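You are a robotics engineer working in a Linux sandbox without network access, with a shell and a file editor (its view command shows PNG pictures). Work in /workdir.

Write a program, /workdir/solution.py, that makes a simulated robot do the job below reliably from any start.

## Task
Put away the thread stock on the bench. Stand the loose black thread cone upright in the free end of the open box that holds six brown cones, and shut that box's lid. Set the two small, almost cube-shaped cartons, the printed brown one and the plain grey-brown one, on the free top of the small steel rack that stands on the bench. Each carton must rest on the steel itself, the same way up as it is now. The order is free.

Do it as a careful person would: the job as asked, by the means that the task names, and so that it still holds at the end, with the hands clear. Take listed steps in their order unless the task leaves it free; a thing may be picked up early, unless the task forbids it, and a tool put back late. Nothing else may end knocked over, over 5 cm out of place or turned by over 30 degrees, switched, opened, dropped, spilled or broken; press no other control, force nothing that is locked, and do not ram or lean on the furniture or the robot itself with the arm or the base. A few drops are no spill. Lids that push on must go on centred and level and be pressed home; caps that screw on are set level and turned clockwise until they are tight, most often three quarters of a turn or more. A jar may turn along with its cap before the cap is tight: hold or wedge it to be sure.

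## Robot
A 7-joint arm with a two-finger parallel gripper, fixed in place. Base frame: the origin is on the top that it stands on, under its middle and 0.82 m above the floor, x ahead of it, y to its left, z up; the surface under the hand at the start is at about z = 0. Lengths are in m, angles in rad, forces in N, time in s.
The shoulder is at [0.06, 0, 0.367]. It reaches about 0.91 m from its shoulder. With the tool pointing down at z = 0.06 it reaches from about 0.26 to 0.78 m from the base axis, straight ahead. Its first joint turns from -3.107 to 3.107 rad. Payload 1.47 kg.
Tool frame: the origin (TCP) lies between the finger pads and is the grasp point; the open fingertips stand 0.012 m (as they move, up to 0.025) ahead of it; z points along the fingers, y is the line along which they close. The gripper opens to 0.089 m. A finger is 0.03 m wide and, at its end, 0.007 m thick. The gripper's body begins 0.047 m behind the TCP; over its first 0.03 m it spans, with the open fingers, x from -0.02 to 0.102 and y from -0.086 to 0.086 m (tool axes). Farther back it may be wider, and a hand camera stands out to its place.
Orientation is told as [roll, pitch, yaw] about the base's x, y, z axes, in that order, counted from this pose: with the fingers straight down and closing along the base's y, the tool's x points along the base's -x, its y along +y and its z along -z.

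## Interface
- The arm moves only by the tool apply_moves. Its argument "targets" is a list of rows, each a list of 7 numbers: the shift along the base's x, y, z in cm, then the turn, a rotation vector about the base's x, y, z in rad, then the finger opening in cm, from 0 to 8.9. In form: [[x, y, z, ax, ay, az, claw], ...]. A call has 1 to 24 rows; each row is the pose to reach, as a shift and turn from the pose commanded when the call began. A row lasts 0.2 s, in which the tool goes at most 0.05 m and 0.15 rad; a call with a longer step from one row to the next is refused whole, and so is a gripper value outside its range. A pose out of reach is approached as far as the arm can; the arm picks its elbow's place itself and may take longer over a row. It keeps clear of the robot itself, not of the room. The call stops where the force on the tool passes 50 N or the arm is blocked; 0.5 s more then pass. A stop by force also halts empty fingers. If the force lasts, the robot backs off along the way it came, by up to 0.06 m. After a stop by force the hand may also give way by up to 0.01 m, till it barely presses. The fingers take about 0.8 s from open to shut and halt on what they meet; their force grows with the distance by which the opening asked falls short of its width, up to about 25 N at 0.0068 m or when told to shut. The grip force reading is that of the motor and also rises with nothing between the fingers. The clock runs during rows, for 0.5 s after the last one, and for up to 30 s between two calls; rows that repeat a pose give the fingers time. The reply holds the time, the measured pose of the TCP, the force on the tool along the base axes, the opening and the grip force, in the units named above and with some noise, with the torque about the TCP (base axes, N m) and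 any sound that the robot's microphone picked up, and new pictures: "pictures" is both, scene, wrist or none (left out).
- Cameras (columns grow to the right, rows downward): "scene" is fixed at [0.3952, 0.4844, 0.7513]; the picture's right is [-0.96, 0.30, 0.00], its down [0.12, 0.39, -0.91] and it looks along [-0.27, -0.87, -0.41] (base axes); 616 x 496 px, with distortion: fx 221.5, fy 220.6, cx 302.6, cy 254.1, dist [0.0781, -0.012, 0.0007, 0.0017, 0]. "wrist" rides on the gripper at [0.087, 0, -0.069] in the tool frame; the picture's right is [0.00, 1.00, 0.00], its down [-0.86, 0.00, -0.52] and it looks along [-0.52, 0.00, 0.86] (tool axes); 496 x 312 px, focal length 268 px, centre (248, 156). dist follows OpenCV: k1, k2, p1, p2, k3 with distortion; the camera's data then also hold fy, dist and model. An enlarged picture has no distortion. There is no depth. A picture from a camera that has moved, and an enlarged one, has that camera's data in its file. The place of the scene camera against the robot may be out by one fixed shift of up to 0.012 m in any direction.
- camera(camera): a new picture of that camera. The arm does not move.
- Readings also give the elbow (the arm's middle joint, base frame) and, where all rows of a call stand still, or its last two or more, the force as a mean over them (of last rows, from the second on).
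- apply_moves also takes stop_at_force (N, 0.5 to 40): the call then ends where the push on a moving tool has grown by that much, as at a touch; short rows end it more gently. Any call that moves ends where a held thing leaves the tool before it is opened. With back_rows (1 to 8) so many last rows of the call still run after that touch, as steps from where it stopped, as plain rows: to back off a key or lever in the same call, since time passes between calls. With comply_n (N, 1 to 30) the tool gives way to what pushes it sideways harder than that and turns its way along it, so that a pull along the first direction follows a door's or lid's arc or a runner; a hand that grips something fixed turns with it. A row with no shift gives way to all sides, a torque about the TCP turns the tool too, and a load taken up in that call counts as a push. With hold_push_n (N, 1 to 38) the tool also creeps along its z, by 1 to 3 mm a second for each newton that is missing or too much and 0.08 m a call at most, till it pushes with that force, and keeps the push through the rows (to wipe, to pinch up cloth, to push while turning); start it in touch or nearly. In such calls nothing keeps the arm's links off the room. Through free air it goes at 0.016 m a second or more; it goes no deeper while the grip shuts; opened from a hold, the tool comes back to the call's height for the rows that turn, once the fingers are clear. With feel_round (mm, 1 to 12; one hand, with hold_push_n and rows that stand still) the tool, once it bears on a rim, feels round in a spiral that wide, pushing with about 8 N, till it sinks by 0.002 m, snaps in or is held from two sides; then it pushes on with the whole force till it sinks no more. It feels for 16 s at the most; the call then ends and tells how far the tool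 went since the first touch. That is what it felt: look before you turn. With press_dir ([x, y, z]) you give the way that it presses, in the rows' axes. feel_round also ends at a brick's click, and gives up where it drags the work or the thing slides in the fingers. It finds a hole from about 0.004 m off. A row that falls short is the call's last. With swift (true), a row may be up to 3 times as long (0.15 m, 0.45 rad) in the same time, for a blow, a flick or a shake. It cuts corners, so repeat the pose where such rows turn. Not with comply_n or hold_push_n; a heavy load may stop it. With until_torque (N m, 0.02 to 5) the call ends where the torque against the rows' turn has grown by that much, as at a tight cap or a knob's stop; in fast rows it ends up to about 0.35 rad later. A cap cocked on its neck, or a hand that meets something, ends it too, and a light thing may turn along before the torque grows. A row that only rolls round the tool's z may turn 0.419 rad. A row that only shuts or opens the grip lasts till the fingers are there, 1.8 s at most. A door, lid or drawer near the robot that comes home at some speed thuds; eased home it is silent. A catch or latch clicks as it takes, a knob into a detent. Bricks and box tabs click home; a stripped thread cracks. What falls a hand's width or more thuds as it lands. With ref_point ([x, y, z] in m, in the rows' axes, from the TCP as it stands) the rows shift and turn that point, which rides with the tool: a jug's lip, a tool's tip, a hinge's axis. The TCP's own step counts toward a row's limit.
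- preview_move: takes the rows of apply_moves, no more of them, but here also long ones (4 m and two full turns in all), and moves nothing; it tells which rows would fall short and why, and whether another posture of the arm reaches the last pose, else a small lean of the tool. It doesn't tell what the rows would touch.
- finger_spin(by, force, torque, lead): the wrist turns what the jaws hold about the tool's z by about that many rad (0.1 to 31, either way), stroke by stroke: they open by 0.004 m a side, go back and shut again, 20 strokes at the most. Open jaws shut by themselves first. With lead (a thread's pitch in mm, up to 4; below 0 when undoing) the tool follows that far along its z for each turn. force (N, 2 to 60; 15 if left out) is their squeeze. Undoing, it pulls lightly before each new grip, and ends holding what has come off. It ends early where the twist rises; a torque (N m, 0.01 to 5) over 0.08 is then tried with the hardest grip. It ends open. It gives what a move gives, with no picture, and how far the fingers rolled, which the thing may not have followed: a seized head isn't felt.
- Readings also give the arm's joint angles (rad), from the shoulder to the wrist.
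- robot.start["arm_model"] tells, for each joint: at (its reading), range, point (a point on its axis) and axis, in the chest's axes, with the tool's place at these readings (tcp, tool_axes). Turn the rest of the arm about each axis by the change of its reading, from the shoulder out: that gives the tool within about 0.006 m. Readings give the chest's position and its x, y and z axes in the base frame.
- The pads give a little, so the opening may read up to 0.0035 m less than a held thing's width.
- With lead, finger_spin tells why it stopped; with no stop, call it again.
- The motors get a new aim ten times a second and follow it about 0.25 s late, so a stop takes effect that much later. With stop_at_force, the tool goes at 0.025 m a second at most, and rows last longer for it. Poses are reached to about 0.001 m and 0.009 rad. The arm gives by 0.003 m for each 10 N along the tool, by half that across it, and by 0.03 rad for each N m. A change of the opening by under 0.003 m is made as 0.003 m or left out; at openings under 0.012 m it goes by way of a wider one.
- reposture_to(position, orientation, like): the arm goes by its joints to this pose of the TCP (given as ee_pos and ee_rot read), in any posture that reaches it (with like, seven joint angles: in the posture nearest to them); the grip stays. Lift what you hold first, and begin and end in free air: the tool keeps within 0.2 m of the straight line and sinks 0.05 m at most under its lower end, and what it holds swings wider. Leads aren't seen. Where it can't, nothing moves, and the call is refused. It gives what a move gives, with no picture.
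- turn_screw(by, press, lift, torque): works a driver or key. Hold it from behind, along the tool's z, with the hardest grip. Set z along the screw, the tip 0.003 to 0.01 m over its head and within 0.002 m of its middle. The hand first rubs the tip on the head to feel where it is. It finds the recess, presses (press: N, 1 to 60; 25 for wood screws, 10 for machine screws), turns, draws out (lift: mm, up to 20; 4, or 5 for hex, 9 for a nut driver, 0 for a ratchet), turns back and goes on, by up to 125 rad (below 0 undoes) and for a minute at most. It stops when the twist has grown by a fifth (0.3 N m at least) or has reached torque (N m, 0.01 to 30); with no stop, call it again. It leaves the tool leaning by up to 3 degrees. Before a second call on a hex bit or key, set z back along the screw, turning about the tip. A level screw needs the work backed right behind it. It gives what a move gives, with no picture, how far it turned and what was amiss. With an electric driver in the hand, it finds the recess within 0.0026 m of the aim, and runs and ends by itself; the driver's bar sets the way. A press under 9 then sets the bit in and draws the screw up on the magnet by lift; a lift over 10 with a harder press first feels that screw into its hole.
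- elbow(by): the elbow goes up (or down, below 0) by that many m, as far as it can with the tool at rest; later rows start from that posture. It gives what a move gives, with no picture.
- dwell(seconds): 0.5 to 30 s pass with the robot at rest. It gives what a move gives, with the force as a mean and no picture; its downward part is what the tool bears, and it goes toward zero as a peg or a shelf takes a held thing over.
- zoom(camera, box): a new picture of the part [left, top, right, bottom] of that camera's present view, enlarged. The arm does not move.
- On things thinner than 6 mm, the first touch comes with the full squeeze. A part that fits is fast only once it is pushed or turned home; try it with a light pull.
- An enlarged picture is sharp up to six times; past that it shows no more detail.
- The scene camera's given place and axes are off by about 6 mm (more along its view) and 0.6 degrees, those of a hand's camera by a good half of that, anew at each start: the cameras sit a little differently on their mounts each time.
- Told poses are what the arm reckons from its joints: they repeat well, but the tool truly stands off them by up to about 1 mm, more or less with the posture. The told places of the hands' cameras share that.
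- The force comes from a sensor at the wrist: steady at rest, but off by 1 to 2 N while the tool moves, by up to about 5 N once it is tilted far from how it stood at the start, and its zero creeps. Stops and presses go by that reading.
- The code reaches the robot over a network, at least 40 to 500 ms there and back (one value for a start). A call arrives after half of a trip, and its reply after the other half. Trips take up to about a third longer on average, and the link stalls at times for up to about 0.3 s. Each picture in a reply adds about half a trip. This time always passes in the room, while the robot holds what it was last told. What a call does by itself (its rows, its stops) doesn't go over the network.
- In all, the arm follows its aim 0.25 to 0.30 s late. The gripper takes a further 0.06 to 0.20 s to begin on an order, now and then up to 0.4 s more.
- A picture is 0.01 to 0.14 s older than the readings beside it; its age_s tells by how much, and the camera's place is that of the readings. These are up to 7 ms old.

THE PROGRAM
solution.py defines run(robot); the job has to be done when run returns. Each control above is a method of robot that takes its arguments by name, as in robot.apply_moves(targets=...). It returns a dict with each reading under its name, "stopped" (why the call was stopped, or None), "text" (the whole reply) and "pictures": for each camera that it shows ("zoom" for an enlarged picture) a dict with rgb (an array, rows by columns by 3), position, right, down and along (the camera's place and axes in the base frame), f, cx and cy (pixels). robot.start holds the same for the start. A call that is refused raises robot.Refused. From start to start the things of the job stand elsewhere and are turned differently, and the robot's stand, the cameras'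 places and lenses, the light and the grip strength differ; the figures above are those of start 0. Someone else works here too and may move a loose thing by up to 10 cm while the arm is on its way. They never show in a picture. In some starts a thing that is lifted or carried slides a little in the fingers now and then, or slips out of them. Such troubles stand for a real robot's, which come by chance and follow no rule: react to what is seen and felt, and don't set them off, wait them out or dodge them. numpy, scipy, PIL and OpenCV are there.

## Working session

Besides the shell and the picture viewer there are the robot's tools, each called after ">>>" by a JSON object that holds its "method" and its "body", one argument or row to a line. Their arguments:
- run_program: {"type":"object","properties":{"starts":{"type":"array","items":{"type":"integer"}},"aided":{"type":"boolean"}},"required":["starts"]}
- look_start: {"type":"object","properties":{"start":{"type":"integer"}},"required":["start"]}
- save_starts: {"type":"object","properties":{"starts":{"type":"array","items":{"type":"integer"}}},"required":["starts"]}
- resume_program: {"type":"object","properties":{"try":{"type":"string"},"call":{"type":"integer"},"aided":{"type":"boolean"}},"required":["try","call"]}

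Start 0 reads:
t: 0.0
ee_pos: [0.3963, -0.1477, 0.5646]
ee_rot: [0.0, 0.0, 0.0]
force: [0.0, 0.0, 0.0]
torque: [0.0, 0.0, 0.0]
grip_width: 0.0887
grip_force: 0.2
joint angles: [-0.82, -0.286, 0.309, 1.627, 0.089, 1.787, 2.639]
elbow: [0.0481, 0.0361, 0.6619]
chest position: [-0.0001, -0.0002, 0.367]
chest axes: [[1.0, 0.0, 0.0], [0.0, 1.0, 0.0], [0.0, 0.0, 1.0]]
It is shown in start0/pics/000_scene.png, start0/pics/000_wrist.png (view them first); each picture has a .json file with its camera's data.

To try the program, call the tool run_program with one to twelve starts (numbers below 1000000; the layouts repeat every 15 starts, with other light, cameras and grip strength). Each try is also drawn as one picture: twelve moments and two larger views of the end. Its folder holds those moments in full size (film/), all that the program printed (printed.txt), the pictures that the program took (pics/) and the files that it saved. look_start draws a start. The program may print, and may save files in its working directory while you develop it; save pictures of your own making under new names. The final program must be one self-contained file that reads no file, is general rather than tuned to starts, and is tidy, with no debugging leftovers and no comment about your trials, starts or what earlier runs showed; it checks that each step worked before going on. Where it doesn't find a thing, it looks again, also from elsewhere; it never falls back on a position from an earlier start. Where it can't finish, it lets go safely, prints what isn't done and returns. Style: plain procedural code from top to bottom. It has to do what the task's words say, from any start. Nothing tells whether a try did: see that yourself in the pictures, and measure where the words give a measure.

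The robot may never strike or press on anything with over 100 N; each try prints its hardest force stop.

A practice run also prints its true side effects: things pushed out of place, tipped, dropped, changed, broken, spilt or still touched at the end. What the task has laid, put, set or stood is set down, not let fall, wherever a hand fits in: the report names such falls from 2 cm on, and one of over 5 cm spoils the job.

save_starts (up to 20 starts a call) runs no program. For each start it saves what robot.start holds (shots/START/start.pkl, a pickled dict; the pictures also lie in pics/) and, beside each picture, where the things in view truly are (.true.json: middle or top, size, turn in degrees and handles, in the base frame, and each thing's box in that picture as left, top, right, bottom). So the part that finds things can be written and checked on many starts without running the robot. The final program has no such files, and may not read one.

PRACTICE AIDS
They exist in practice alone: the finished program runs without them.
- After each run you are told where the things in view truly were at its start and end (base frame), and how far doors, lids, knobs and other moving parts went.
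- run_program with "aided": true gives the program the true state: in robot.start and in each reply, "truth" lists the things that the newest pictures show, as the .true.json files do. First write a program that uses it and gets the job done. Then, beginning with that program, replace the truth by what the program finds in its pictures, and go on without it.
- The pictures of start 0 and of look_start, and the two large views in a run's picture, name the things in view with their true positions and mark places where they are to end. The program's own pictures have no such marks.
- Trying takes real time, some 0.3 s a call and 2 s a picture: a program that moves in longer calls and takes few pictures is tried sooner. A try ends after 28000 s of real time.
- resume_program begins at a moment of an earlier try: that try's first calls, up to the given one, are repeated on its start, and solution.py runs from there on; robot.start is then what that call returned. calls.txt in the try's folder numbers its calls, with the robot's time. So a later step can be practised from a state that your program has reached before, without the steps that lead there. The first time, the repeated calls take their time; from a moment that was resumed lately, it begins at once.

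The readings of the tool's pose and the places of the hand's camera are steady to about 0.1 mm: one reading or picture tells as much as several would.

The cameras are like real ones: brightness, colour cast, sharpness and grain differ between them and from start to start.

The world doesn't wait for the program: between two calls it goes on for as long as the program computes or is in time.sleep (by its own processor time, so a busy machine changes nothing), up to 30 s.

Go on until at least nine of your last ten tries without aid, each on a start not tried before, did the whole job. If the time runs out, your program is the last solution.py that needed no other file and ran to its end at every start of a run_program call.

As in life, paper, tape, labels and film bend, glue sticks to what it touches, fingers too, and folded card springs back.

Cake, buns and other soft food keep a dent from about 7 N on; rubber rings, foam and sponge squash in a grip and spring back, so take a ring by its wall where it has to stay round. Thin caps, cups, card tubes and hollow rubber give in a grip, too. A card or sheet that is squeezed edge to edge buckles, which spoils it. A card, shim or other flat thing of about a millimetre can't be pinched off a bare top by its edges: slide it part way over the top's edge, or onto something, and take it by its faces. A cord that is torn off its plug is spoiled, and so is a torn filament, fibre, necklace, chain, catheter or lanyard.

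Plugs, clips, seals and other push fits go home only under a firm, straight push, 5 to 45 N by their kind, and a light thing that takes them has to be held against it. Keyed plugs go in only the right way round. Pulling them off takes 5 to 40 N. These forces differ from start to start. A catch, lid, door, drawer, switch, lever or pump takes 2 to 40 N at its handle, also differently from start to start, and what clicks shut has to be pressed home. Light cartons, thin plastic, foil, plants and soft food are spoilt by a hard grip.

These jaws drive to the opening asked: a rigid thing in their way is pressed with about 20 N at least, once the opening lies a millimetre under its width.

```bash
cd /workdir; ls -laR . | head -50; cat start0/pics/*.json; python3 -c "import cv2, scipy, numpy, sys; print(cv2.__version__, scipy.__version__, numpy.__version__, sys.version)"; nproc; free -g
```

```text
.:
total 16
drwxr-xr-x  4 agent agent 4096 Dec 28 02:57 .
drwxr-xr-x 22 root  root  4096 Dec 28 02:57 ..
drwxr-xr-x  2 agent agent 4096 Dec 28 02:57 pics
drwxr-xr-x  3 agent agent 4096 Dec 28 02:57 start0

./pics:
total 8
drwxr-xr-x 2 agent agent 4096 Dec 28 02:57 .
drwxr-xr-x 4 agent agent 4096 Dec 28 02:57 ..

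./start0:
total 12
drwxr-xr-x 3 agent agent 4096 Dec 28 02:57 .
drwxr-xr-x 4 agent agent 4096 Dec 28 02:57 ..
drwxr-xr-x 2 agent agent 4096 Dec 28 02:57 pics

./start0/pics:
total 672
drwxr-xr-x 2 agent agent   4096 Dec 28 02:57 .
drwxr-xr-x 3 agent agent   4096 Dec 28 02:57 ..
-rw-r--r-- 1 agent agent    275 Jan  1  1970 000_scene.json
-rw-r--r-- 1 agent agent 465957 Jan  1  1970 000_scene.png
-rw-r--r-- 1 agent agent    196 Jan  1  1970 000_wrist.json
-rw-r--r-- 1 agent agent 203151 Jan  1  1970 000_wrist.png
{"position": [0.3952, 0.4844, 0.7513], "right": [-0.9553, 0.2957, 0.0], "down": [0.1199, 0.3874, -0.9141], "along": [-0.2703, -0.8732, -0.4055], "f": 221.5, "cx": 302.6, "cy": 254.1, "fy": 220.6, "dist": [0.0781, -0.012, 0.0007, 0.0017, 0], "model": "radial", "age_s": 0.033}{"position": [0.3095, -0.147, 0.6336], "right": [0.0007, 1.0, 0.0003], "down": [0.8558, -0.0007, 0.5172], "along": [0.5172, -0.0001, -0.8558], "f": 267.8, "cx": 248.0, "cy": 156.0, "age_s": 0.043}4.12.0 1.16.1 2.3.5 3.13.15 (main, Aug  5 2026, 12:25:43) [GCC 15.3.0]
2
               total        used        free      shared  buff/cache   available
Mem:               3           0           3           0           0           3
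Swap:              0           0           0
```

View /workdir/start0/pics/000_scene.png

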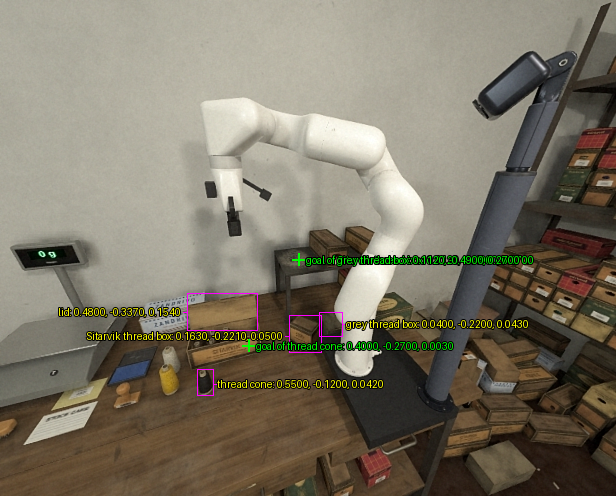

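View /workdir/start0/pics/000_wrist.png

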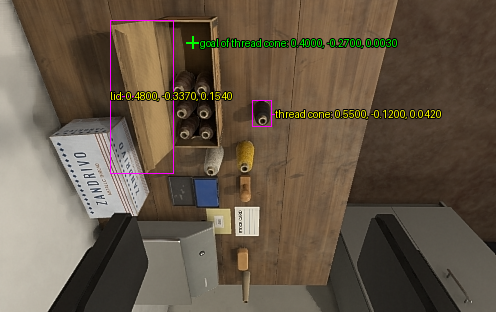

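>>> {"method": "save_starts", "body": {
  "starts": [0,1,2,3,4,5,6,7,8,9,10,11,12,13,14]
}}

```text
shots/0: start.pkl, pics/000_scene.true.json, pics/000_wrist.true.json
shots/1: start.pkl, pics/000_scene.true.json, pics/000_wrist.true.json
shots/2: start.pkl, pics/000_scene.true.json, pics/000_wrist.true.json
shots/3: start.pkl, pics/000_scene.true.json, pics/000_wrist.true.json
shots/4: start.pkl, pics/000_scene.true.json, pics/000_wrist.true.json
shots/5: start.pkl, pics/000_scene.true.json, pics/000_wrist.true.json
shots/6: start.pkl, pics/000_scene.true.json, pics/000_wrist.true.json
shots/7: start.pkl, pics/000_scene.true.json, pics/000_wrist.true.json
shots/8: start.pkl, pics/000_scene.true.json, pics/000_wrist.true.json
shots/9: start.pkl, pics/000_scene.true.json, pics/000_wrist.true.json
shots/10: start.pkl, pics/000_scene.true.json, pics/000_wrist.true.json
shots/11: start.pkl, pics/000_scene.true.json, pics/000_wrist.true.json
shots/12: start.pkl, pics/000_scene.true.json, pics/000_wrist.true.json
shots/13: start.pkl, pics/000_scene.true.json, pics/000_wrist.true.json
shots/14: start.pkl, pics/000_scene.true.json, pics/000_wrist.true.json
```

>>> {"method": "look_start", "body": {
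  "start": 1
}}

```text
t: 0.0
ee_pos: [0.3114, -0.0756, 0.4909]
ee_rot: [-0.002, 0.0, 0.002]
force: [0.0, 0.0, 0.0]
torque: [0.0, 0.0, 0.0]
grip_width: 0.0888
grip_force: 0.0
joint angles: [-1.361, -0.922, 0.536, 2.128, 0.433, 1.836, 2.244]
elbow: [0.0431, 0.2072, 0.5801]
chest position: [-0.0, -0.0001, 0.367]
chest axes: [[1.0, 0.0004, 0.0], [-0.0004, 1.0, 0.0], [0.0, 0.0, 1.0]]
pictures: runs/002_start1/pics/000_scene.png, runs/002_start1/pics/000_wrist.png
```

```bash
cd /workdir; cat shots/0/pics/000_scene.true.json; echo; cat shots/0/pics/000_wrist.true.json; echo; python3 -c "
import pickle,pprint
d=pickle.load(open('shots/0/start.pkl','rb'))
for k,v in d.items():
    if k=='pictures':
        for c,p in v.items():
            print(c,{kk:(vv if kk!='rgb' else vv.shape) for kk,vv in p.items()})
    else: print(k, v)
"
```

```text
{"time_s": 0.0, "things": [{"name": "thread cone", "centre": [0.55, -0.12, 0.042], "size": [0.045, 0.045, 0.083], "yaw": 90.0, "tilt": 0, "foot_top_z": [0.0, 0.083], "box": [197, 369, 213, 395]}, {"name": "rack box 4", "top": [0.48, -0.27, 0.003], "size": [0.098, 0.252], "yaw": 90.0}, {"name": "lid", "centre": [0.48, -0.337, 0.154], "handles": [[0.48, -0.35, 0.198]], "moves": "turns", "axis": [1.0, 0.0, 0.0], "pivot": [0.48, -0.323, 0.098], "now": 105.0, "shut_open": [0.0, 130.0], "box": [187, 293, 257, 330]}, {"name": "Sitarvik thread box", "centre": [0.163, -0.221, 0.05], "size": [0.075, 0.11, 0.1], "yaw": 41.0, "tilt": 0, "foot_top_z": [0.0, 0.1], "box": [289, 315, 321, 352]}, {"name": "bench rack shelf", "top": [0.112, -0.49, 0.27], "size": [0.27, 0.194], "yaw": 90.0}, {"name": "grey thread box", "centre": [0.04, -0.22, 0.043], "size": [0.11, 0.08, 0.085], "yaw": 90.0, "tilt": 0, "foot_top_z": [0.0, 0.085], "box": [319, 312, 342, 336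]}]}
{"time_s": 0.0, "things": [{"name": "thread cone", "centre": [0.55, -0.12, 0.042], "size": [0.045, 0.045, 0.083], "yaw": 90.0, "tilt": 0, "foot_top_z": [0.0, 0.083], "box": [252, 100, 271, 126]}, {"name": "rack box 4", "top": [0.48, -0.27, 0.003], "size": [0.098, 0.252], "yaw": 90.0}, {"name": "lid", "centre": [0.48, -0.337, 0.154], "handles": [[0.48, -0.35, 0.198]], "moves": "turns", "axis": [1.0, 0.0, 0.0], "pivot": [0.48, -0.323, 0.098], "now": 105.0, "shut_open": [0.0, 130.0], "box": [110, 20, 173, 173]}, {"name": "Sitarvik thread box", "centre": [0.163, -0.221, 0.05], "size": [0.075, 0.11, 0.1], "yaw": 41.0, "tilt": 0, "foot_top_z": [0.0, 0.1]}, {"name": "bench rack shelf", "top": [0.112, -0.49, 0.27], "size": [0.27, 0.194], "yaw": 90.0}, {"name": "grey thread box", "centre": [0.04, -0.22, 0.043], "size": [0.11, 0.08, 0.085], "yaw": 90.0, "tilt": 0, "foot_top_z": [0.0, 0.085]}]}
stopped None
text t: 0.0
ee_pos: [0.3963, -0.1477, 0.5646]
ee_rot: [0.0, 0.0, 0.0]
force: [0.0, 0.0, 0.0]
torque: [0.0, 0.0, 0.0]
grip_width: 0.0887
grip_force: 0.2
joint angles: [-0.82, -0.286, 0.309, 1.627, 0.089, 1.787, 2.639]
elbow: [0.0481, 0.0361, 0.6619]
chest position: [-0.0001, -0.0002, 0.367]
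chest axes: [[1.0, 0.0, 0.0], [0.0, 1.0, 0.0], [0.0, 0.0, 1.0]]
t 0.0
ee_pos [0.3963, -0.1477, 0.5646]
ee_rot [0.0, 0.0, 0.0]
force [0.0, 0.0, 0.0]
torque [0.0, 0.0, 0.0]
grip_width 0.0887
grip_force 0.2
joint angles [-0.82, -0.286, 0.309, 1.627, 0.089, 1.787, 2.639]
elbow [0.0481, 0.0361, 0.6619]
chest position [-0.0001, -0.0002, 0.367]
chest axes [[1.0, 0.0, 0.0], [0.0, 1.0, 0.0], [0.0, 0.0, 1.0]]
scene {'position': array([0.3952, 0.4844, 0.7513]), 'right': array([-0.9553,  0.2957,  0.    ]), 'down': array([ 0.1199,  0.3874, -0.9141]), 'along': array([-0.2703, -0.8732, -0.4055]), 'f': 221.5, 'cx': 302.6, 'cy': 254.1, 'fy': 220.6, 'dist': array([ 0.0781, -0.012 ,  0.0007,  0.0017,  0.    ]), 'model': 'radial', 'age_s': 0.033, 'rgb': (496, 616, 3)}
wrist {'position': array([ 0.3095, -0.147 ,  0.6336]), 'right': array([7.e-04, 1.e+00, 3.e-04]), 'down': array([ 8.558e-01, -7.000e-04,  5.172e-01]), 'along': array([ 5.172e-01, -1.000e-04, -8.558e-01]), 'f': 267.8, 'cx': 248.0, 'cy': 156.0, 'age_s': 0.043, 'rgb': (312, 496, 3)}
arm_model {'at': [-0.81961, -0.28658, 0.30927, 1.62647, 0.08831, 1.78774, 2.63876], 'range': [[-3.05433, 3.05433], [-2.02458, 2.05949], [-3.05433, 3.05433], [-0.05236, 3.15905], [-3.05433, 3.05433], [-1.65806, 3.10669], [-3.05433, 3.05433]], 'point': [[0.06, 0.0, 0.0], [0.06, 0.0, 0.0], [0.0035, 0.0605, 0.2811], [0.0479, 0.0364, 0.2952], [0.3296, -0.1109, 0.4444], [0.3296, -0.1109, 0.4444], [0.3962, -0.1475, 0.3475]], 'axis': [[0.0, 0.0, 1.0], [0.7309, 0.6825, 0.0], [-0.1929, 0.2066, 0.9592], [0.4969, 0.8635, -0.0861], [0.8555, -0.4708, 0.2156], [0.4821, 0.8761, 0.0001], [0.0004, -0.0001, -1.0]], 'slides': [False, False, False, False, False, False, False], 'tcp': [0.3963, -0.1475, 0.1977], 'tool_axes': [[-1.0, 0.0002, -0.0004], [0.0002, 1.0, -0.0001],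 [0.0004, -0.0001, -1.0]]}
```

View /workdir/runs/002_start1/pics/000_scene.png

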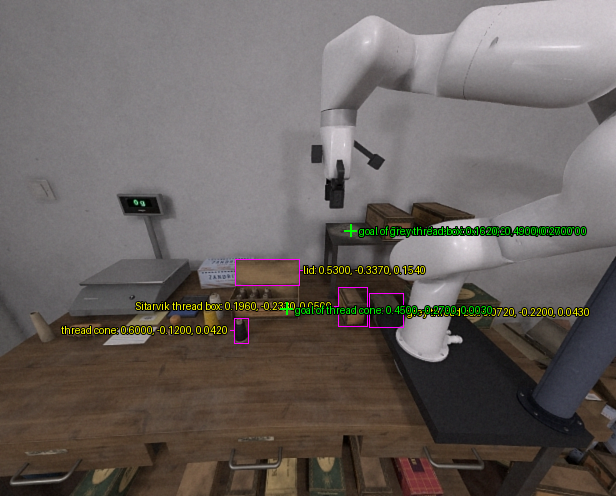

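View /workdir/runs/002_start1/pics/000_wrist.png

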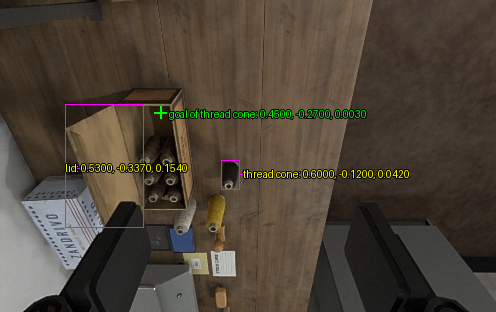

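```bash
cd /workdir; python3 -c "
import json,pickle
for s in range(15):
    d=pickle.load(open(f'shots/{s}/start.pkl','rb'))
    print('==',s,d['ee_pos'],d['ee_rot'],d['joint angles'],'cam',d['pictures']['scene']['position'],d['pictures']['scene']['f'],d['pictures']['scene']['rgb'].shape, d['pictures']['wrist']['f'], d['pictures']['wrist']['rgb'].shape, d['pictures']['wrist']['position']-d['ee_pos'], d['pictures']['wrist']['along'])
    seen={}
    for c in ('scene','wrist'):
        for t in json.load(open(f'shots/{s}/pics/000_{c}.true.json'))['things']:
            seen.setdefault(t['name'],t)
    for n in sorted(seen):
        t=dict(seen[n]); t.pop('name'); t.pop('box',None); t.pop('foot_top_z',None); t.pop('moves',None); t.pop('shut_open',None)
        print('  ',n,t)
"
```

```text
== 0 [0.3963, -0.1477, 0.5646] [0.0, 0.0, 0.0] [-0.82, -0.286, 0.309, 1.627, 0.089, 1.787, 2.639] cam [0.3952 0.4844 0.7513] 221.5 (496, 616, 3) 267.8 (312, 496, 3) [-0.0868  0.0007  0.069 ] [ 5.172e-01 -1.000e-04 -8.558e-01]
   Sitarvik thread box {'centre': [0.163, -0.221, 0.05], 'size': [0.075, 0.11, 0.1], 'yaw': 41.0, 'tilt': 0}
   bench rack shelf {'top': [0.112, -0.49, 0.27], 'size': [0.27, 0.194], 'yaw': 90.0}
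   grey thread box {'centre': [0.04, -0.22, 0.043], 'size': [0.11, 0.08, 0.085], 'yaw': 90.0, 'tilt': 0}
   lid {'centre': [0.48, -0.337, 0.154], 'handles': [[0.48, -0.35, 0.198]], 'axis': [1.0, 0.0, 0.0], 'pivot': [0.48, -0.323, 0.098], 'now': 105.0}
   rack box 4 {'top': [0.48, -0.27, 0.003], 'size': [0.098, 0.252], 'yaw': 90.0}
   thread cone {'centre': [0.55, -0.12, 0.042], 'size': [0.045, 0.045, 0.083], 'yaw': 90.0, 'tilt': 0}
== 1 [0.3114, -0.0756, 0.4909] [-0.002, 0.0, 0.002] [-1.361, -0.922, 0.536, 2.128, 0.433, 1.836, 2.244] cam [0.3997 0.4837 0.5912] 222.7 (496, 616, 3) 267.8 (312, 496, 3) [-0.0873 -0.0003  0.0688] [ 5.163e-01 -5.000e-04 -8.564e-01]
   Sitarvik thread box {'centre': [0.196, -0.233, 0.05], 'size': [0.075, 0.11, 0.1], 'yaw': 5.0, 'tilt': 0}
   bench rack shelf {'top': [0.162, -0.49, 0.27], 'size': [0.27, 0.194], 'yaw': 90.0}
   grey thread box {'centre': [0.072, -0.22, 0.043], 'size': [0.11, 0.08, 0.085], 'yaw': 90.0, 'tilt': 0}
   lid {'centre': [0.53, -0.337, 0.154], 'handles': [[0.53, -0.35, 0.198]], 'axis': [1.0, 0.0, 0.0], 'pivot': [0.53, -0.323, 0.098], 'now': 105.0}
   rack box 4 {'top': [0.53, -0.27, 0.003], 'size': [0.098, 0.252], 'yaw': 90.0}
   thread cone {'centre': [0.6, -0.12, 0.042], 'size': [0.045, 0.045, 0.083], 'yaw': 90.0, 'tilt': 0}
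== 2 [0.0986, -0.4614, 0.4883] [0.0, 0.0, 0.002] [-1.52, -0.03, 0.033, 1.613, 0.002, 1.559, 1.653] cam [0.3983 0.484  0.7508] 257.2 (496, 616, 3) 267.8 (312, 496, 3) [-0.0867  0.0007  0.0685] [ 0.5175  0.0013 -0.8557]
   Sitarvik box of blue thread {'centre': [-0.26, -0.49, 0.318], 'size': [0.106, 0.26, 0.096], 'yaw': -180.0, 'tilt': 0}
   Sitarvik box of orange thread {'centre': [-0.041, -0.49, 0.318], 'size': [0.106, 0.26, 0.096], 'yaw': -180.0, 'tilt': 0}
   Sitarvik thread box {'centre': [0.183, -0.22, 0.05], 'size': [0.075, 0.11, 0.1], 'yaw': 102.0, 'tilt': 0}
   bench rack shelf {'top': [0.112, -0.49, 0.27], 'size': [0.27, 0.194], 'yaw': 90.0}
   grey thread box {'centre': [0.04, -0.22, 0.043], 'size': [0.11, 0.08, 0.085], 'yaw': 90.0, 'tilt': 0}
   lid {'centre': [0.48, -0.337, 0.154], 'handles': [[0.48, -0.35, 0.198]], 'axis': [1.0, 0.0, 0.0], 'pivot': [0.48, -0.323, 0.098], 'now': 105.0}
   rack box 4 {'top': [0.48, -0.27, 0.003], 'size': [0.098, 0.252], 'yaw': 90.0}
   thread cone {'centre': [0.55, -0.12, 0.042], 'size': [0.045, 0.045, 0.083], 'yaw': 90.0, 'tilt': 0}
== 3 [0.227, 0.2958, 0.5642] [0.0, 0.0, -0.002] [0.883, -0.361, 0.122, 1.705, 0.045, 1.794, -2.133] cam [0.2203 0.6401 0.7437] 194.8 (496, 616, 3) 267.8 (312, 496, 3) [-8.60e-02 -1.00e-04  6.86e-02] [ 5.17e-01 -2.00e-04 -8.56e-01]
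   Sitarvik box of orange thread {'centre': [0.49, 0.159, 0.318], 'size': [0.106, 0.26, 0.096], 'yaw': -90.0, 'tilt': 0}
   Sitarvik thread box {'centre': [0.22, 0.41, 0.05], 'size': [0.075, 0.11, 0.1], 'yaw': 180.0, 'tilt': 0}
   bench rack shelf {'top': [0.49, 0.312, 0.27], 'size': [0.27, 0.194], 'yaw': 180.0}
   grey thread box {'centre': [0.205, 0.272, 0.043], 'size': [0.11, 0.08, 0.085], 'yaw': 149.0, 'tilt': 0}
   lid {'centre': [0.337, 0.68, 0.154], 'handles': [[0.35, 0.68, 0.198]], 'axis': [0.0, 1.0, 0.0], 'pivot': [0.323, 0.68, 0.098], 'now': 105.0}
   rack box 4 {'top': [0.27, 0.68, 0.003], 'size': [0.098, 0.252], 'yaw': 180.0}
   thread cone {'centre': [0.12, 0.75, 0.042], 'size': [0.045, 0.045, 0.083], 'yaw': 180.0, 'tilt': 0}
== 4 [-0.0036, 0.4026, 0.5171] [0.0, 0.0, -0.002] [1.599, -0.195, 0.11, 1.702, 0.021, 1.635, -1.433] cam [0.2138 0.6433 0.7432] 194.8 (496, 616, 3) 267.8 (312, 496, 3) [-0.0861  0.0007  0.0689] [ 0.5174 -0.0025 -0.8557]
   Sitarvik thread box {'centre': [0.22, 0.41, 0.05], 'size': [0.075, 0.11, 0.1], 'yaw': 180.0, 'tilt': 0}
   bench rack shelf {'top': [0.49, 0.312, 0.27], 'size': [0.27, 0.194], 'yaw': 180.0}
   grey thread box {'centre': [0.204, 0.276, 0.043], 'size': [0.11, 0.08, 0.085], 'yaw': 155.0, 'tilt': 0}
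   lid {'centre': [0.337, 0.68, 0.154], 'handles': [[0.35, 0.68, 0.198]], 'axis': [0.0, 1.0, 0.0], 'pivot': [0.323, 0.68, 0.098], 'now': 105.0}
   rack box 4 {'top': [0.27, 0.68, 0.003], 'size': [0.098, 0.252], 'yaw': 180.0}
   thread cone {'centre': [0.12, 0.75, 0.042], 'size': [0.045, 0.045, 0.083], 'yaw': 180.0, 'tilt': 0}
== 5 [0.462, -0.1851, 0.5577] [0.0, -0.002, -0.002] [-0.49, -0.024, 0.058, 1.398, 0.002, 1.766, 2.71] cam [0.3915 0.4854 0.5926] 234.4 (496, 616, 3) 267.8 (312, 496, 3) [-0.0864  0.0008  0.0689] [ 0.519  -0.0025 -0.8548]
   Sitarvik thread box {'centre': [0.225, -0.217, 0.05], 'size': [0.075, 0.11, 0.1], 'yaw': 127.0, 'tilt': 0}
   bench rack shelf {'top': [0.112, -0.49, 0.27], 'size': [0.27, 0.194], 'yaw': 90.0}
   grey thread box {'centre': [0.04, -0.22, 0.043], 'size': [0.11, 0.08, 0.085], 'yaw': 90.0, 'tilt': 0}
   lid {'centre': [0.48, -0.337, 0.154], 'handles': [[0.48, -0.35, 0.198]], 'axis': [1.0, 0.0, 0.0], 'pivot': [0.48, -0.323, 0.098], 'now': 105.0}
   thread cone {'centre': [0.55, -0.12, 0.042], 'size': [0.045, 0.045, 0.083], 'yaw': 90.0, 'tilt': 0}
== 6 [-0.0695, 0.3743, 0.4821] [0.0, 0.0, -0.002] [1.782, -0.262, 0.101, 1.866, 0.026, 1.536, -1.262] cam [0.3931 0.641  0.7447] 216.1 (496, 616, 3) 267.8 (312, 496, 3) [-0.0865 -0.0002  0.0689] [ 0.5183 -0.0018 -0.8552]
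   Sitarvik thread box {'centre': [0.22, 0.41, 0.05], 'size': [0.075, 0.11, 0.1], 'yaw': 180.0, 'tilt': 0}
   bench rack shelf {'top': [0.49, 0.312, 0.27], 'size': [0.27, 0.194], 'yaw': 180.0}
   grey thread box {'centre': [0.201, 0.278, 0.043], 'size': [0.11, 0.08, 0.085], 'yaw': 8.0, 'tilt': 0}
   lid {'centre': [0.337, 0.68, 0.154], 'handles': [[0.35, 0.68, 0.198]], 'axis': [0.0, 1.0, 0.0], 'pivot': [0.323, 0.68, 0.098], 'now': 105.0}
   thread cone {'centre': [0.12, 0.75, 0.042], 'size': [0.045, 0.045, 0.083], 'yaw': 180.0, 'tilt': 0}
== 7 [0.3861, 0.0639, 0.5441] [0.0, 0.002, 0.0] [1.325, -0.623, -0.677, 1.785, -0.389, 1.847, -2.505] cam [0.3985 0.4849 0.589 ] 194.8 (496, 616, 3) 267.8 (312, 496, 3) [-0.0862  0.0007  0.0687] [ 5.168e-01 -6.000e-04 -8.561e-01]
   Sitarvik thread box {'centre': [0.224, -0.097, 0.05], 'size': [0.075, 0.11, 0.1], 'yaw': 74.0, 'tilt': 0}
   bench rack shelf {'top': [0.49, -0.188, 0.27], 'size': [0.27, 0.194], 'yaw': 180.0}
   grey thread box {'centre': [0.21, -0.24, 0.043], 'size': [0.11, 0.08, 0.085], 'yaw': 171.0, 'tilt': 0}
   lid {'centre': [0.337, 0.18, 0.154], 'handles': [[0.35, 0.18, 0.198]], 'axis': [0.0, 1.0, 0.0], 'pivot': [0.323, 0.18, 0.098], 'now': 105.0}
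   thread cone {'centre': [0.12, 0.25, 0.042], 'size': [0.045, 0.045, 0.083], 'yaw': 180.0, 'tilt': 0}
== 8 [0.2468, -0.362, 0.5798] [0.0, 0.0, 0.002] [-1.112, -0.108, 0.014, 1.421, 0.002, 1.831, 2.046] cam [0.3925 0.485  0.5924] 228.8 (496, 616, 3) 267.8 (312, 496, 3) [-0.0859 -0.0005  0.0689] [ 5.167e-01  5.000e-04 -8.561e-01]
   Sitarvik box of orange thread {'centre': [-0.041, -0.49, 0.318], 'size': [0.106, 0.26, 0.096], 'yaw': -180.0, 'tilt': 0}
   Sitarvik thread box {'centre': [0.219, -0.211, 0.05], 'size': [0.075, 0.11, 0.1], 'yaw': 171.0, 'tilt': 0}
   bench rack shelf {'top': [0.112, -0.49, 0.27], 'size': [0.27, 0.194], 'yaw': 90.0}
   grey thread box {'centre': [0.056, -0.222, 0.043], 'size': [0.11, 0.08, 0.085], 'yaw': 139.0, 'tilt': 0}
   lid {'centre': [0.48, -0.337, 0.154], 'handles': [[0.48, -0.35, 0.198]], 'axis': [1.0, 0.0, 0.0], 'pivot': [0.48, -0.323, 0.098], 'now': 105.0}
   rack box 4 {'top': [0.48, -0.27, 0.003], 'size': [0.098, 0.252], 'yaw': 90.0}
   thread cone {'centre': [0.55, -0.12, 0.042], 'size': [0.045, 0.045, 0.083], 'yaw': 90.0, 'tilt': 0}
== 9 [0.3169, -0.2159, 0.5826] [0.0, 0.0, 0.0] [-0.665, -0.34, -0.024, 1.632, -0.009, 1.85, 2.45] cam [0.4028 0.6339 0.5912] 252.9 (496, 616, 3) 267.8 (312, 496, 3) [-0.0863  0.0003  0.0689] [ 0.517   0.0012 -0.856 ]
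   Sitarvik thread box {'centre': [0.17, -0.224, 0.05], 'size': [0.075, 0.11, 0.1], 'yaw': -71.0, 'tilt': 0}
   bench rack shelf {'top': [0.112, -0.49, 0.27], 'size': [0.27, 0.194], 'yaw': 90.0}
   grey thread box {'centre': [0.021, -0.219, 0.043], 'size': [0.11, 0.08, 0.085], 'yaw': 110.0, 'tilt': 0}
   lid {'centre': [0.48, -0.337, 0.154], 'handles': [[0.48, -0.35, 0.198]], 'axis': [1.0, 0.0, 0.0], 'pivot': [0.48, -0.323, 0.098], 'now': 105.0}
   rack box 4 {'top': [0.48, -0.27, 0.003], 'size': [0.098, 0.252], 'yaw': 90.0}
   thread cone {'centre': [0.55, -0.12, 0.042], 'size': [0.045, 0.045, 0.083], 'yaw': 90.0, 'tilt': 0}
== 10 [0.4247, -0.1638, 0.5468] [0.0, 0.0, 0.002] [-0.864, -0.202, 0.368, 1.604, 0.073, 1.728, 2.649] cam [0.3957 0.4873 0.7467] 235.1 (496, 616, 3) 267.8 (312, 496, 3) [-0.087  -0.0007  0.0689] [ 5.165e-01  7.000e-04 -8.563e-01]
   Sitarvik thread box {'centre': [0.155, -0.23, 0.05], 'size': [0.075, 0.11, 0.1], 'yaw': -25.0, 'tilt': 0}
   bench rack shelf {'top': [0.112, -0.49, 0.27], 'size': [0.27, 0.194], 'yaw': 90.0}
   grey thread box {'centre': [0.014, -0.217, 0.043], 'size': [0.11, 0.08, 0.085], 'yaw': -4.0, 'tilt': 0}
   lid {'centre': [0.48, -0.337, 0.154], 'handles': [[0.48, -0.35, 0.198]], 'axis': [1.0, 0.0, 0.0], 'pivot': [0.48, -0.323, 0.098], 'now': 105.0}
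   thread cone {'centre': [0.55, -0.12, 0.042], 'size': [0.045, 0.045, 0.083], 'yaw': 90.0, 'tilt': 0}
== 11 [0.2435, -0.3058, 0.4816] [0.002, 0.0, 0.0] [-1.129, -0.391, 0.075, 1.981, 0.03, 1.553, 2.082] cam [0.3944 0.4867 0.7479] 299.9 (496, 616, 3) 267.8 (312, 496, 3) [-0.0873 -0.0004  0.0687] [ 0.5159  0.0016 -0.8567]
   Sitarvik box of orange thread {'centre': [-0.041, -0.49, 0.318], 'size': [0.106, 0.26, 0.096], 'yaw': -180.0, 'tilt': 0}
   Sitarvik thread box {'centre': [0.161, -0.218, 0.05], 'size': [0.075, 0.11, 0.1], 'yaw': 176.0, 'tilt': 0}
   bench rack shelf {'top': [0.112, -0.49, 0.27], 'size': [0.27, 0.194], 'yaw': 90.0}
   grey thread box {'centre': [0.04, -0.22, 0.043], 'size': [0.11, 0.08, 0.085], 'yaw': 90.0, 'tilt': 0}
   lid {'centre': [0.48, -0.337, 0.154], 'handles': [[0.48, -0.35, 0.198]], 'axis': [1.0, 0.0, 0.0], 'pivot': [0.48, -0.323, 0.098], 'now': 105.0}
   rack box 4 {'top': [0.48, -0.27, 0.003], 'size': [0.098, 0.252], 'yaw': 90.0}
   thread cone {'centre': [0.55, -0.12, 0.042], 'size': [0.045, 0.045, 0.083], 'yaw': 90.0, 'tilt': 0}
== 12 [0.2955, -0.2931, 0.537] [0.002, 0.0, 0.0] [-0.981, -0.278, 0.066, 1.719, 0.019, 1.7, 2.229] cam [0.3976 0.4837 0.5916] 281.0 (496, 616, 3) 267.8 (312, 496, 3) [-0.0862 -0.0005  0.0689] [ 0.5172  0.0012 -0.8559]
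   Sitarvik thread box {'centre': [0.16, -0.22, 0.05], 'size': [0.075, 0.11, 0.1], 'yaw': 90.0, 'tilt': 0}
   bench rack shelf {'top': [0.062, -0.49, 0.27], 'size': [0.27, 0.194], 'yaw': 90.0}
   grey thread box {'centre': [0.004, -0.205, 0.043], 'size': [0.11, 0.08, 0.085], 'yaw': 133.0, 'tilt': 0}
   lid {'centre': [0.43, -0.337, 0.154], 'handles': [[0.43, -0.35, 0.198]], 'axis': [1.0, 0.0, 0.0], 'pivot': [0.43, -0.323, 0.098], 'now': 105.0}
   rack box 4 {'top': [0.43, -0.27, 0.003], 'size': [0.098, 0.252], 'yaw': 90.0}
   thread cone {'centre': [0.5, -0.12, 0.042], 'size': [0.045, 0.045, 0.083], 'yaw': 90.0, 'tilt': 0}
== 13 [0.3944, -0.1939, 0.5748] [0.0, 0.0, 0.002] [-0.815, -0.194, 0.237, 1.517, 0.047, 1.813, 2.571] cam [0.4014 0.6333 0.5926] 285.8 (496, 616, 3) 267.8 (312, 496, 3) [-0.0859 -0.0009  0.0687] [ 0.5162  0.0009 -0.8564]
   Sitarvik thread box {'centre': [0.198, -0.224, 0.05], 'size': [0.075, 0.11, 0.1], 'yaw': 6.0, 'tilt': 0}
   bench rack shelf {'top': [0.162, -0.49, 0.27], 'size': [0.27, 0.194], 'yaw': 90.0}
   grey thread box {'centre': [0.09, -0.22, 0.043], 'size': [0.11, 0.08, 0.085], 'yaw': 90.0, 'tilt': 0}
   lid {'centre': [0.53, -0.337, 0.154], 'handles': [[0.53, -0.35, 0.198]], 'axis': [1.0, 0.0, 0.0], 'pivot': [0.53, -0.323, 0.098], 'now': 105.0}
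   rack box 4 {'top': [0.53, -0.27, 0.003], 'size': [0.098, 0.252], 'yaw': 90.0}
   thread cone {'centre': [0.6, -0.12, 0.042], 'size': [0.045, 0.045, 0.083], 'yaw': 90.0, 'tilt': 0}
== 14 [0.3866, -0.3019, 0.4998] [-0.001, -0.002, 0.0] [-0.777, -0.086, 0.03, 1.639, 0.002, 1.587, 2.395] cam [0.3941 0.485  0.5908] 299.8 (496, 616, 3) 267.8 (312, 496, 3) [-0.0864  0.0008  0.0688] [ 0.5193 -0.0016 -0.8546]
   Sitarvik thread box {'centre': [0.228, -0.214, 0.05], 'size': [0.075, 0.11, 0.1], 'yaw': -98.0, 'tilt': 0}
   bench rack shelf {'top': [0.112, -0.49, 0.27], 'size': [0.27, 0.194], 'yaw': 90.0}
   grey thread box {'centre': [0.04, -0.22, 0.043], 'size': [0.11, 0.08, 0.085], 'yaw': 90.0, 'tilt': 0}
   lid {'centre': [0.48, -0.337, 0.154], 'handles': [[0.48, -0.35, 0.198]], 'axis': [1.0, 0.0, 0.0], 'pivot': [0.48, -0.323, 0.098], 'now': 105.0}
   rack box 4 {'top': [0.48, -0.27, 0.003], 'size': [0.098, 0.252], 'yaw': 90.0}
   thread cone {'centre': [0.55, -0.12, 0.042], 'size': [0.045, 0.045, 0.083], 'yaw': 90.0, 'tilt': 0}
```

```bash
cd /workdir; mkdir -p v; python3 -c "
import pickle,cv2,numpy as np
S=[];W=[]
for s in range(15):
    d=pickle.load(open(f'shots/{s}/start.pkl','rb'))
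    a=cv2.resize(d['pictures']['scene']['rgb'][...,::-1],(616,496)); cv2.putText(a,str(s),(10,30),0,1,(0,0,255),2); S.append(a)
    a=cv2.resize(d['pictures']['wrist']['rgb'][...,::-1],(496,312)); cv2.putText(a,str(s),(10,30),0,1,(0,0,255),2); W.append(a)
cv2.imwrite('v/sA.png',np.vstack([np.hstack(S[i*3:i*3+3]) for i in range(3)]))
cv2.imwrite('v/sB.png',np.vstack([np.hstack(S[i*3:i*3+3]) for i in range(3,5)]))
cv2.imwrite('v/wA.png',np.vstack([np.hstack(W[i*3:i*3+3]) for i in range(5)]))
"
```

```text
(no output)
```

View /workdir/v/sA.png

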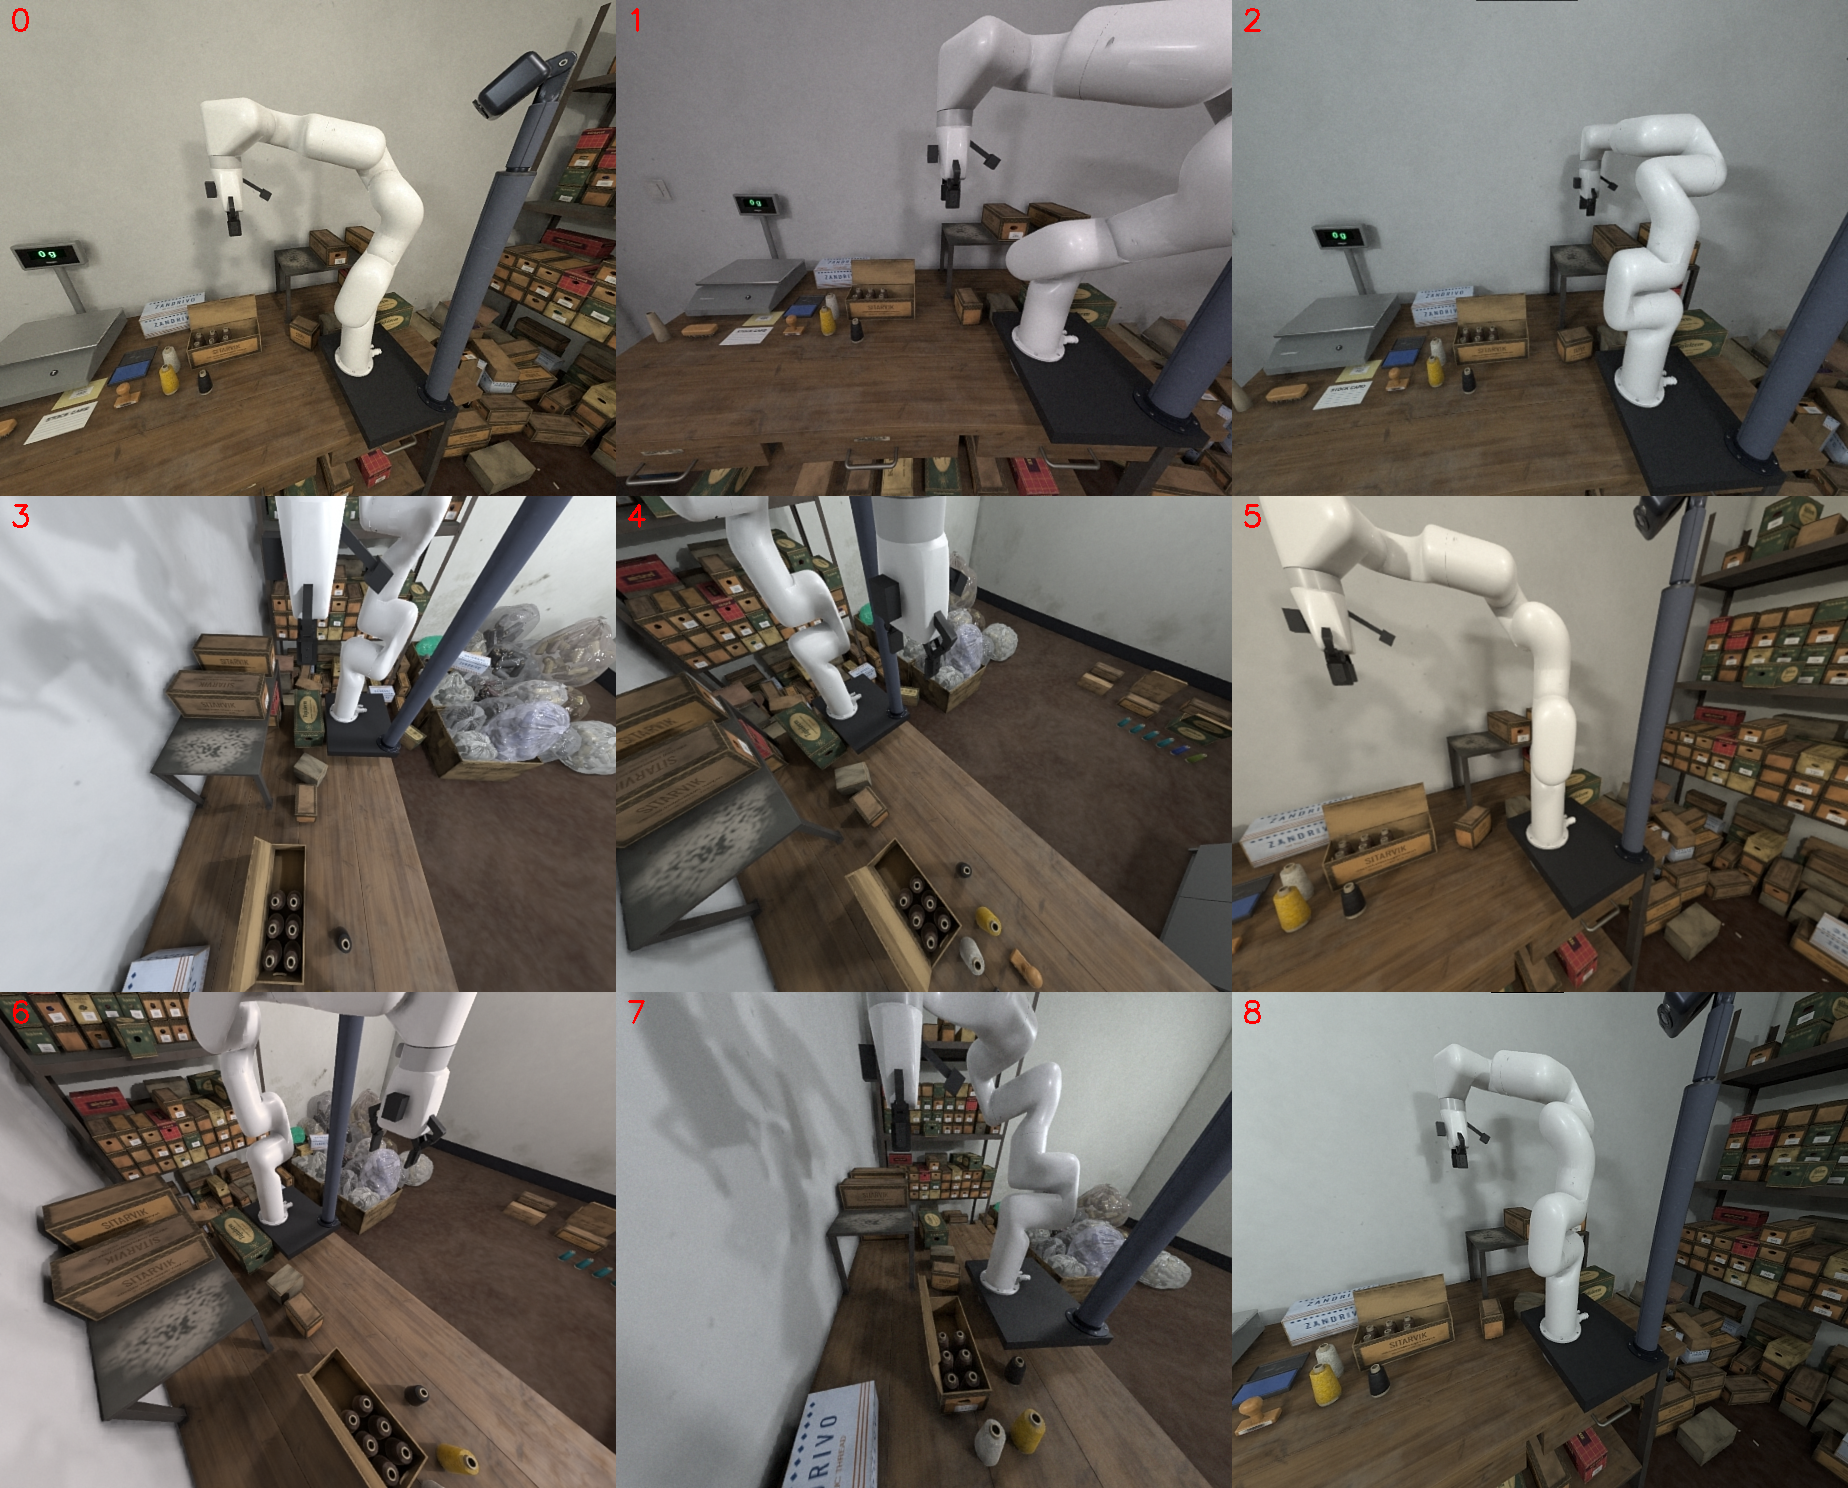

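View /workdir/v/wA.png

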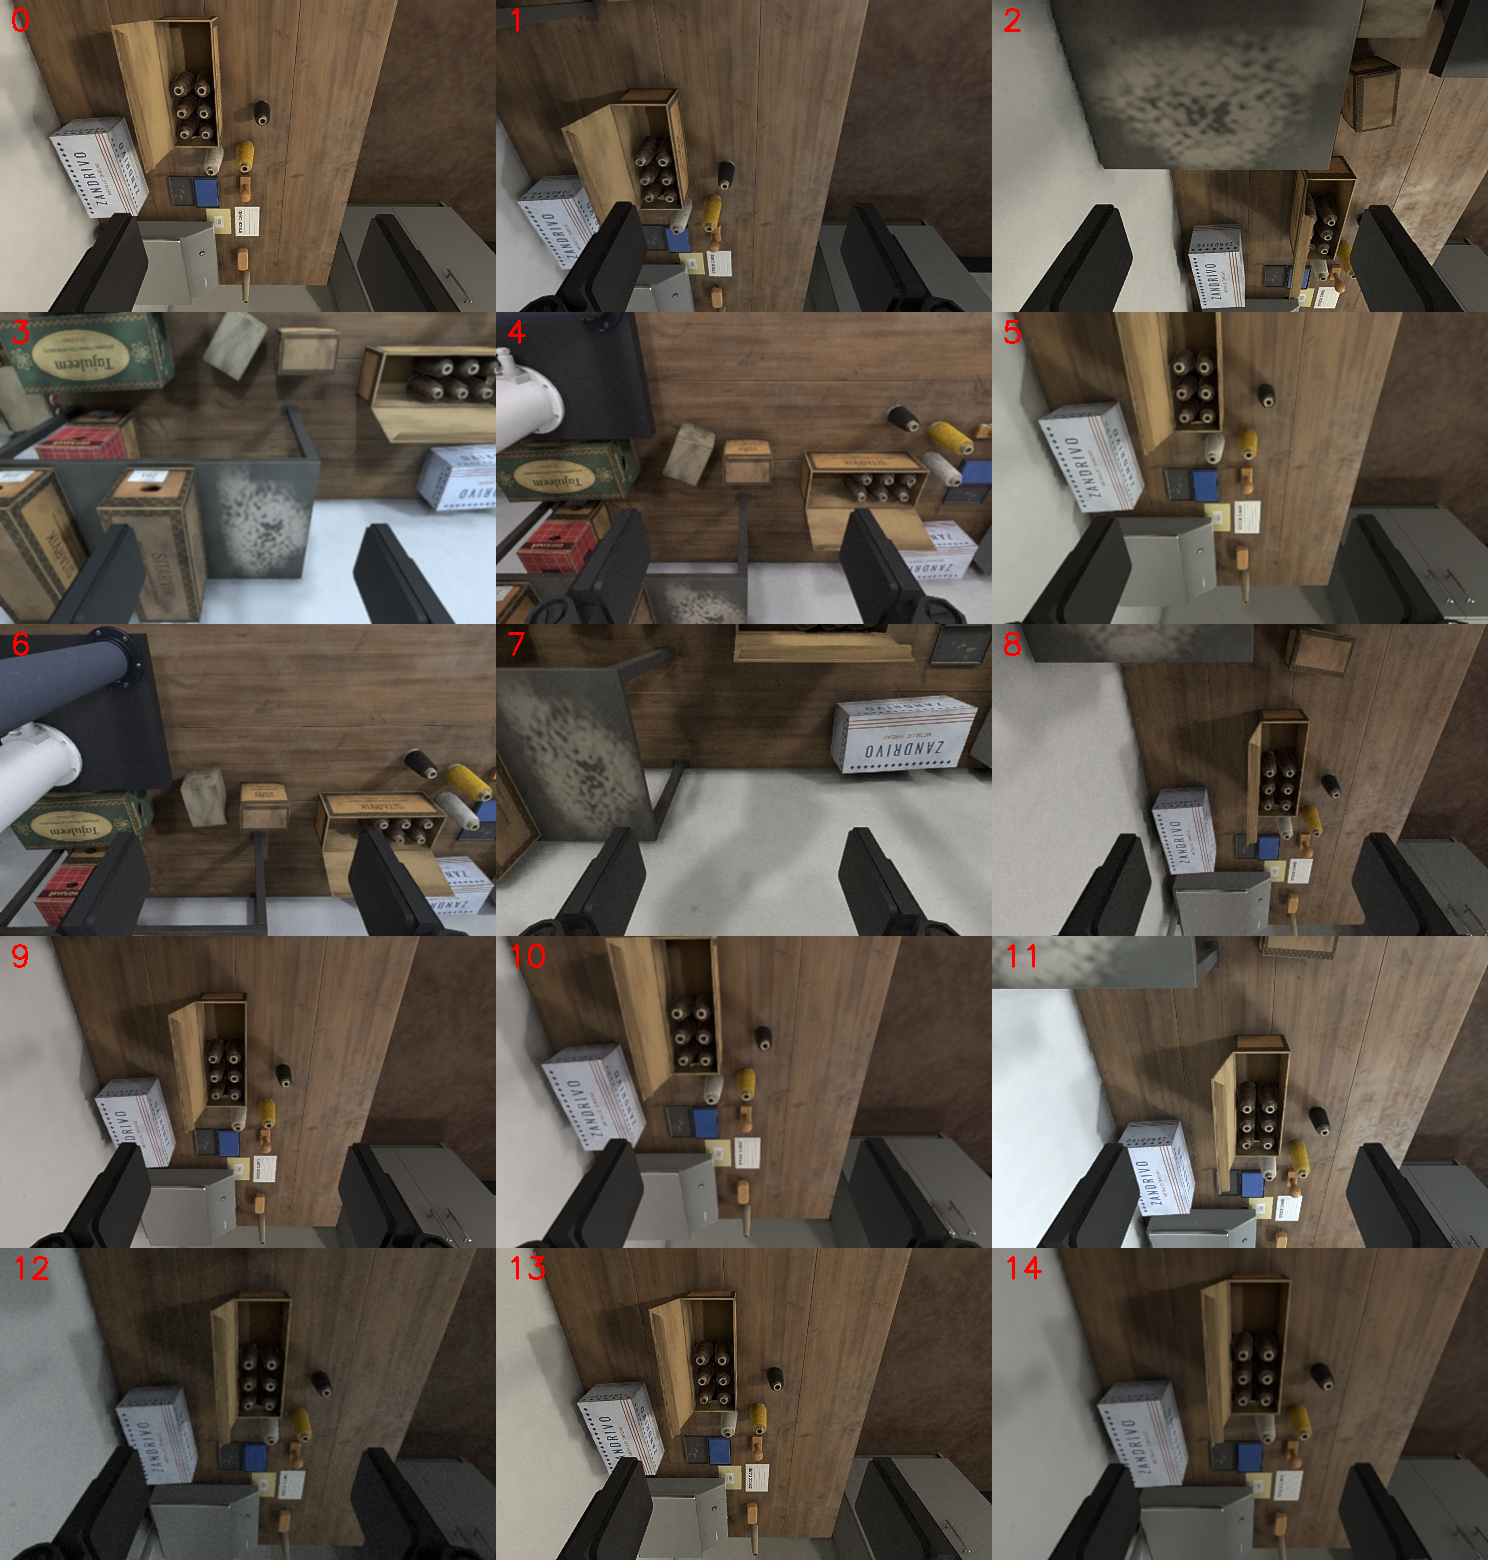

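```bash
cd /workdir; cat > solution.py <<'E'
import numpy as np, cv2, time, os
def run(robot):
    print(os.getcwd(), os.cpu_count())
    print([m for m in dir(robot) if not m.startswith('_')])
    r=robot.zoom(camera='wrist',box=[0,0,496,312]); p=r['pictures']['zoom']; print({k:(v if k!='rgb' else v.shape) for k,v in p.items()}); print(r['text'], list(r))
    r=robot.zoom(camera='wrist',box=[100,10,290,180]); p=r['pictures']['zoom']; print({k:(v if k!='rgb' else v.shape) for k,v in p.items()})
    r=robot.zoom(camera='scene',box=[180,140,290,250]); p=r['pictures']['zoom']; print({k:(v if k!='rgb' else v.shape) for k,v in p.items()})
    r=robot.zoom(camera='scene',box=[170,220,400,400]); p=r['pictures']['zoom']; print({k:(v if k!='rgb' else v.shape) for k,v in p.items()})
    r=robot.preview_move(targets=[[60,0,-40,0,0,0,8.9]]); print(r)
    r=robot.preview_move(targets=[[0,0,-10,0,0,1.5,8.9]]); print(r)
    r=robot.preview_move(targets=[[0,0,-10,0,0,-1.5,8.9]]); print(r)
    rows=[[0,0,0,0,0,1.57*(i+1)/12,8.9] for i in range(12)]
    r=robot.apply_moves(targets=rows,pictures='both'); print(r['text']); print({k:v for k,v in r.items() if k not in('pictures','text')})
    r=robot.zoom(camera='scene',box=[180,140,290,250])
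    r=robot.apply_moves(targets=[[0,0,0,0,0,0,3.0]]); print(r['text'])
    r=robot.zoom(camera='scene',box=[180,140,290,250])
    r=robot.apply_moves(targets=[[0,0,0,0,0,0,0.0]],pictures='wrist'); print(r['text'])
    r=robot.zoom(camera='scene',box=[180,140,290,250])
E
```

```text
(no output)
```

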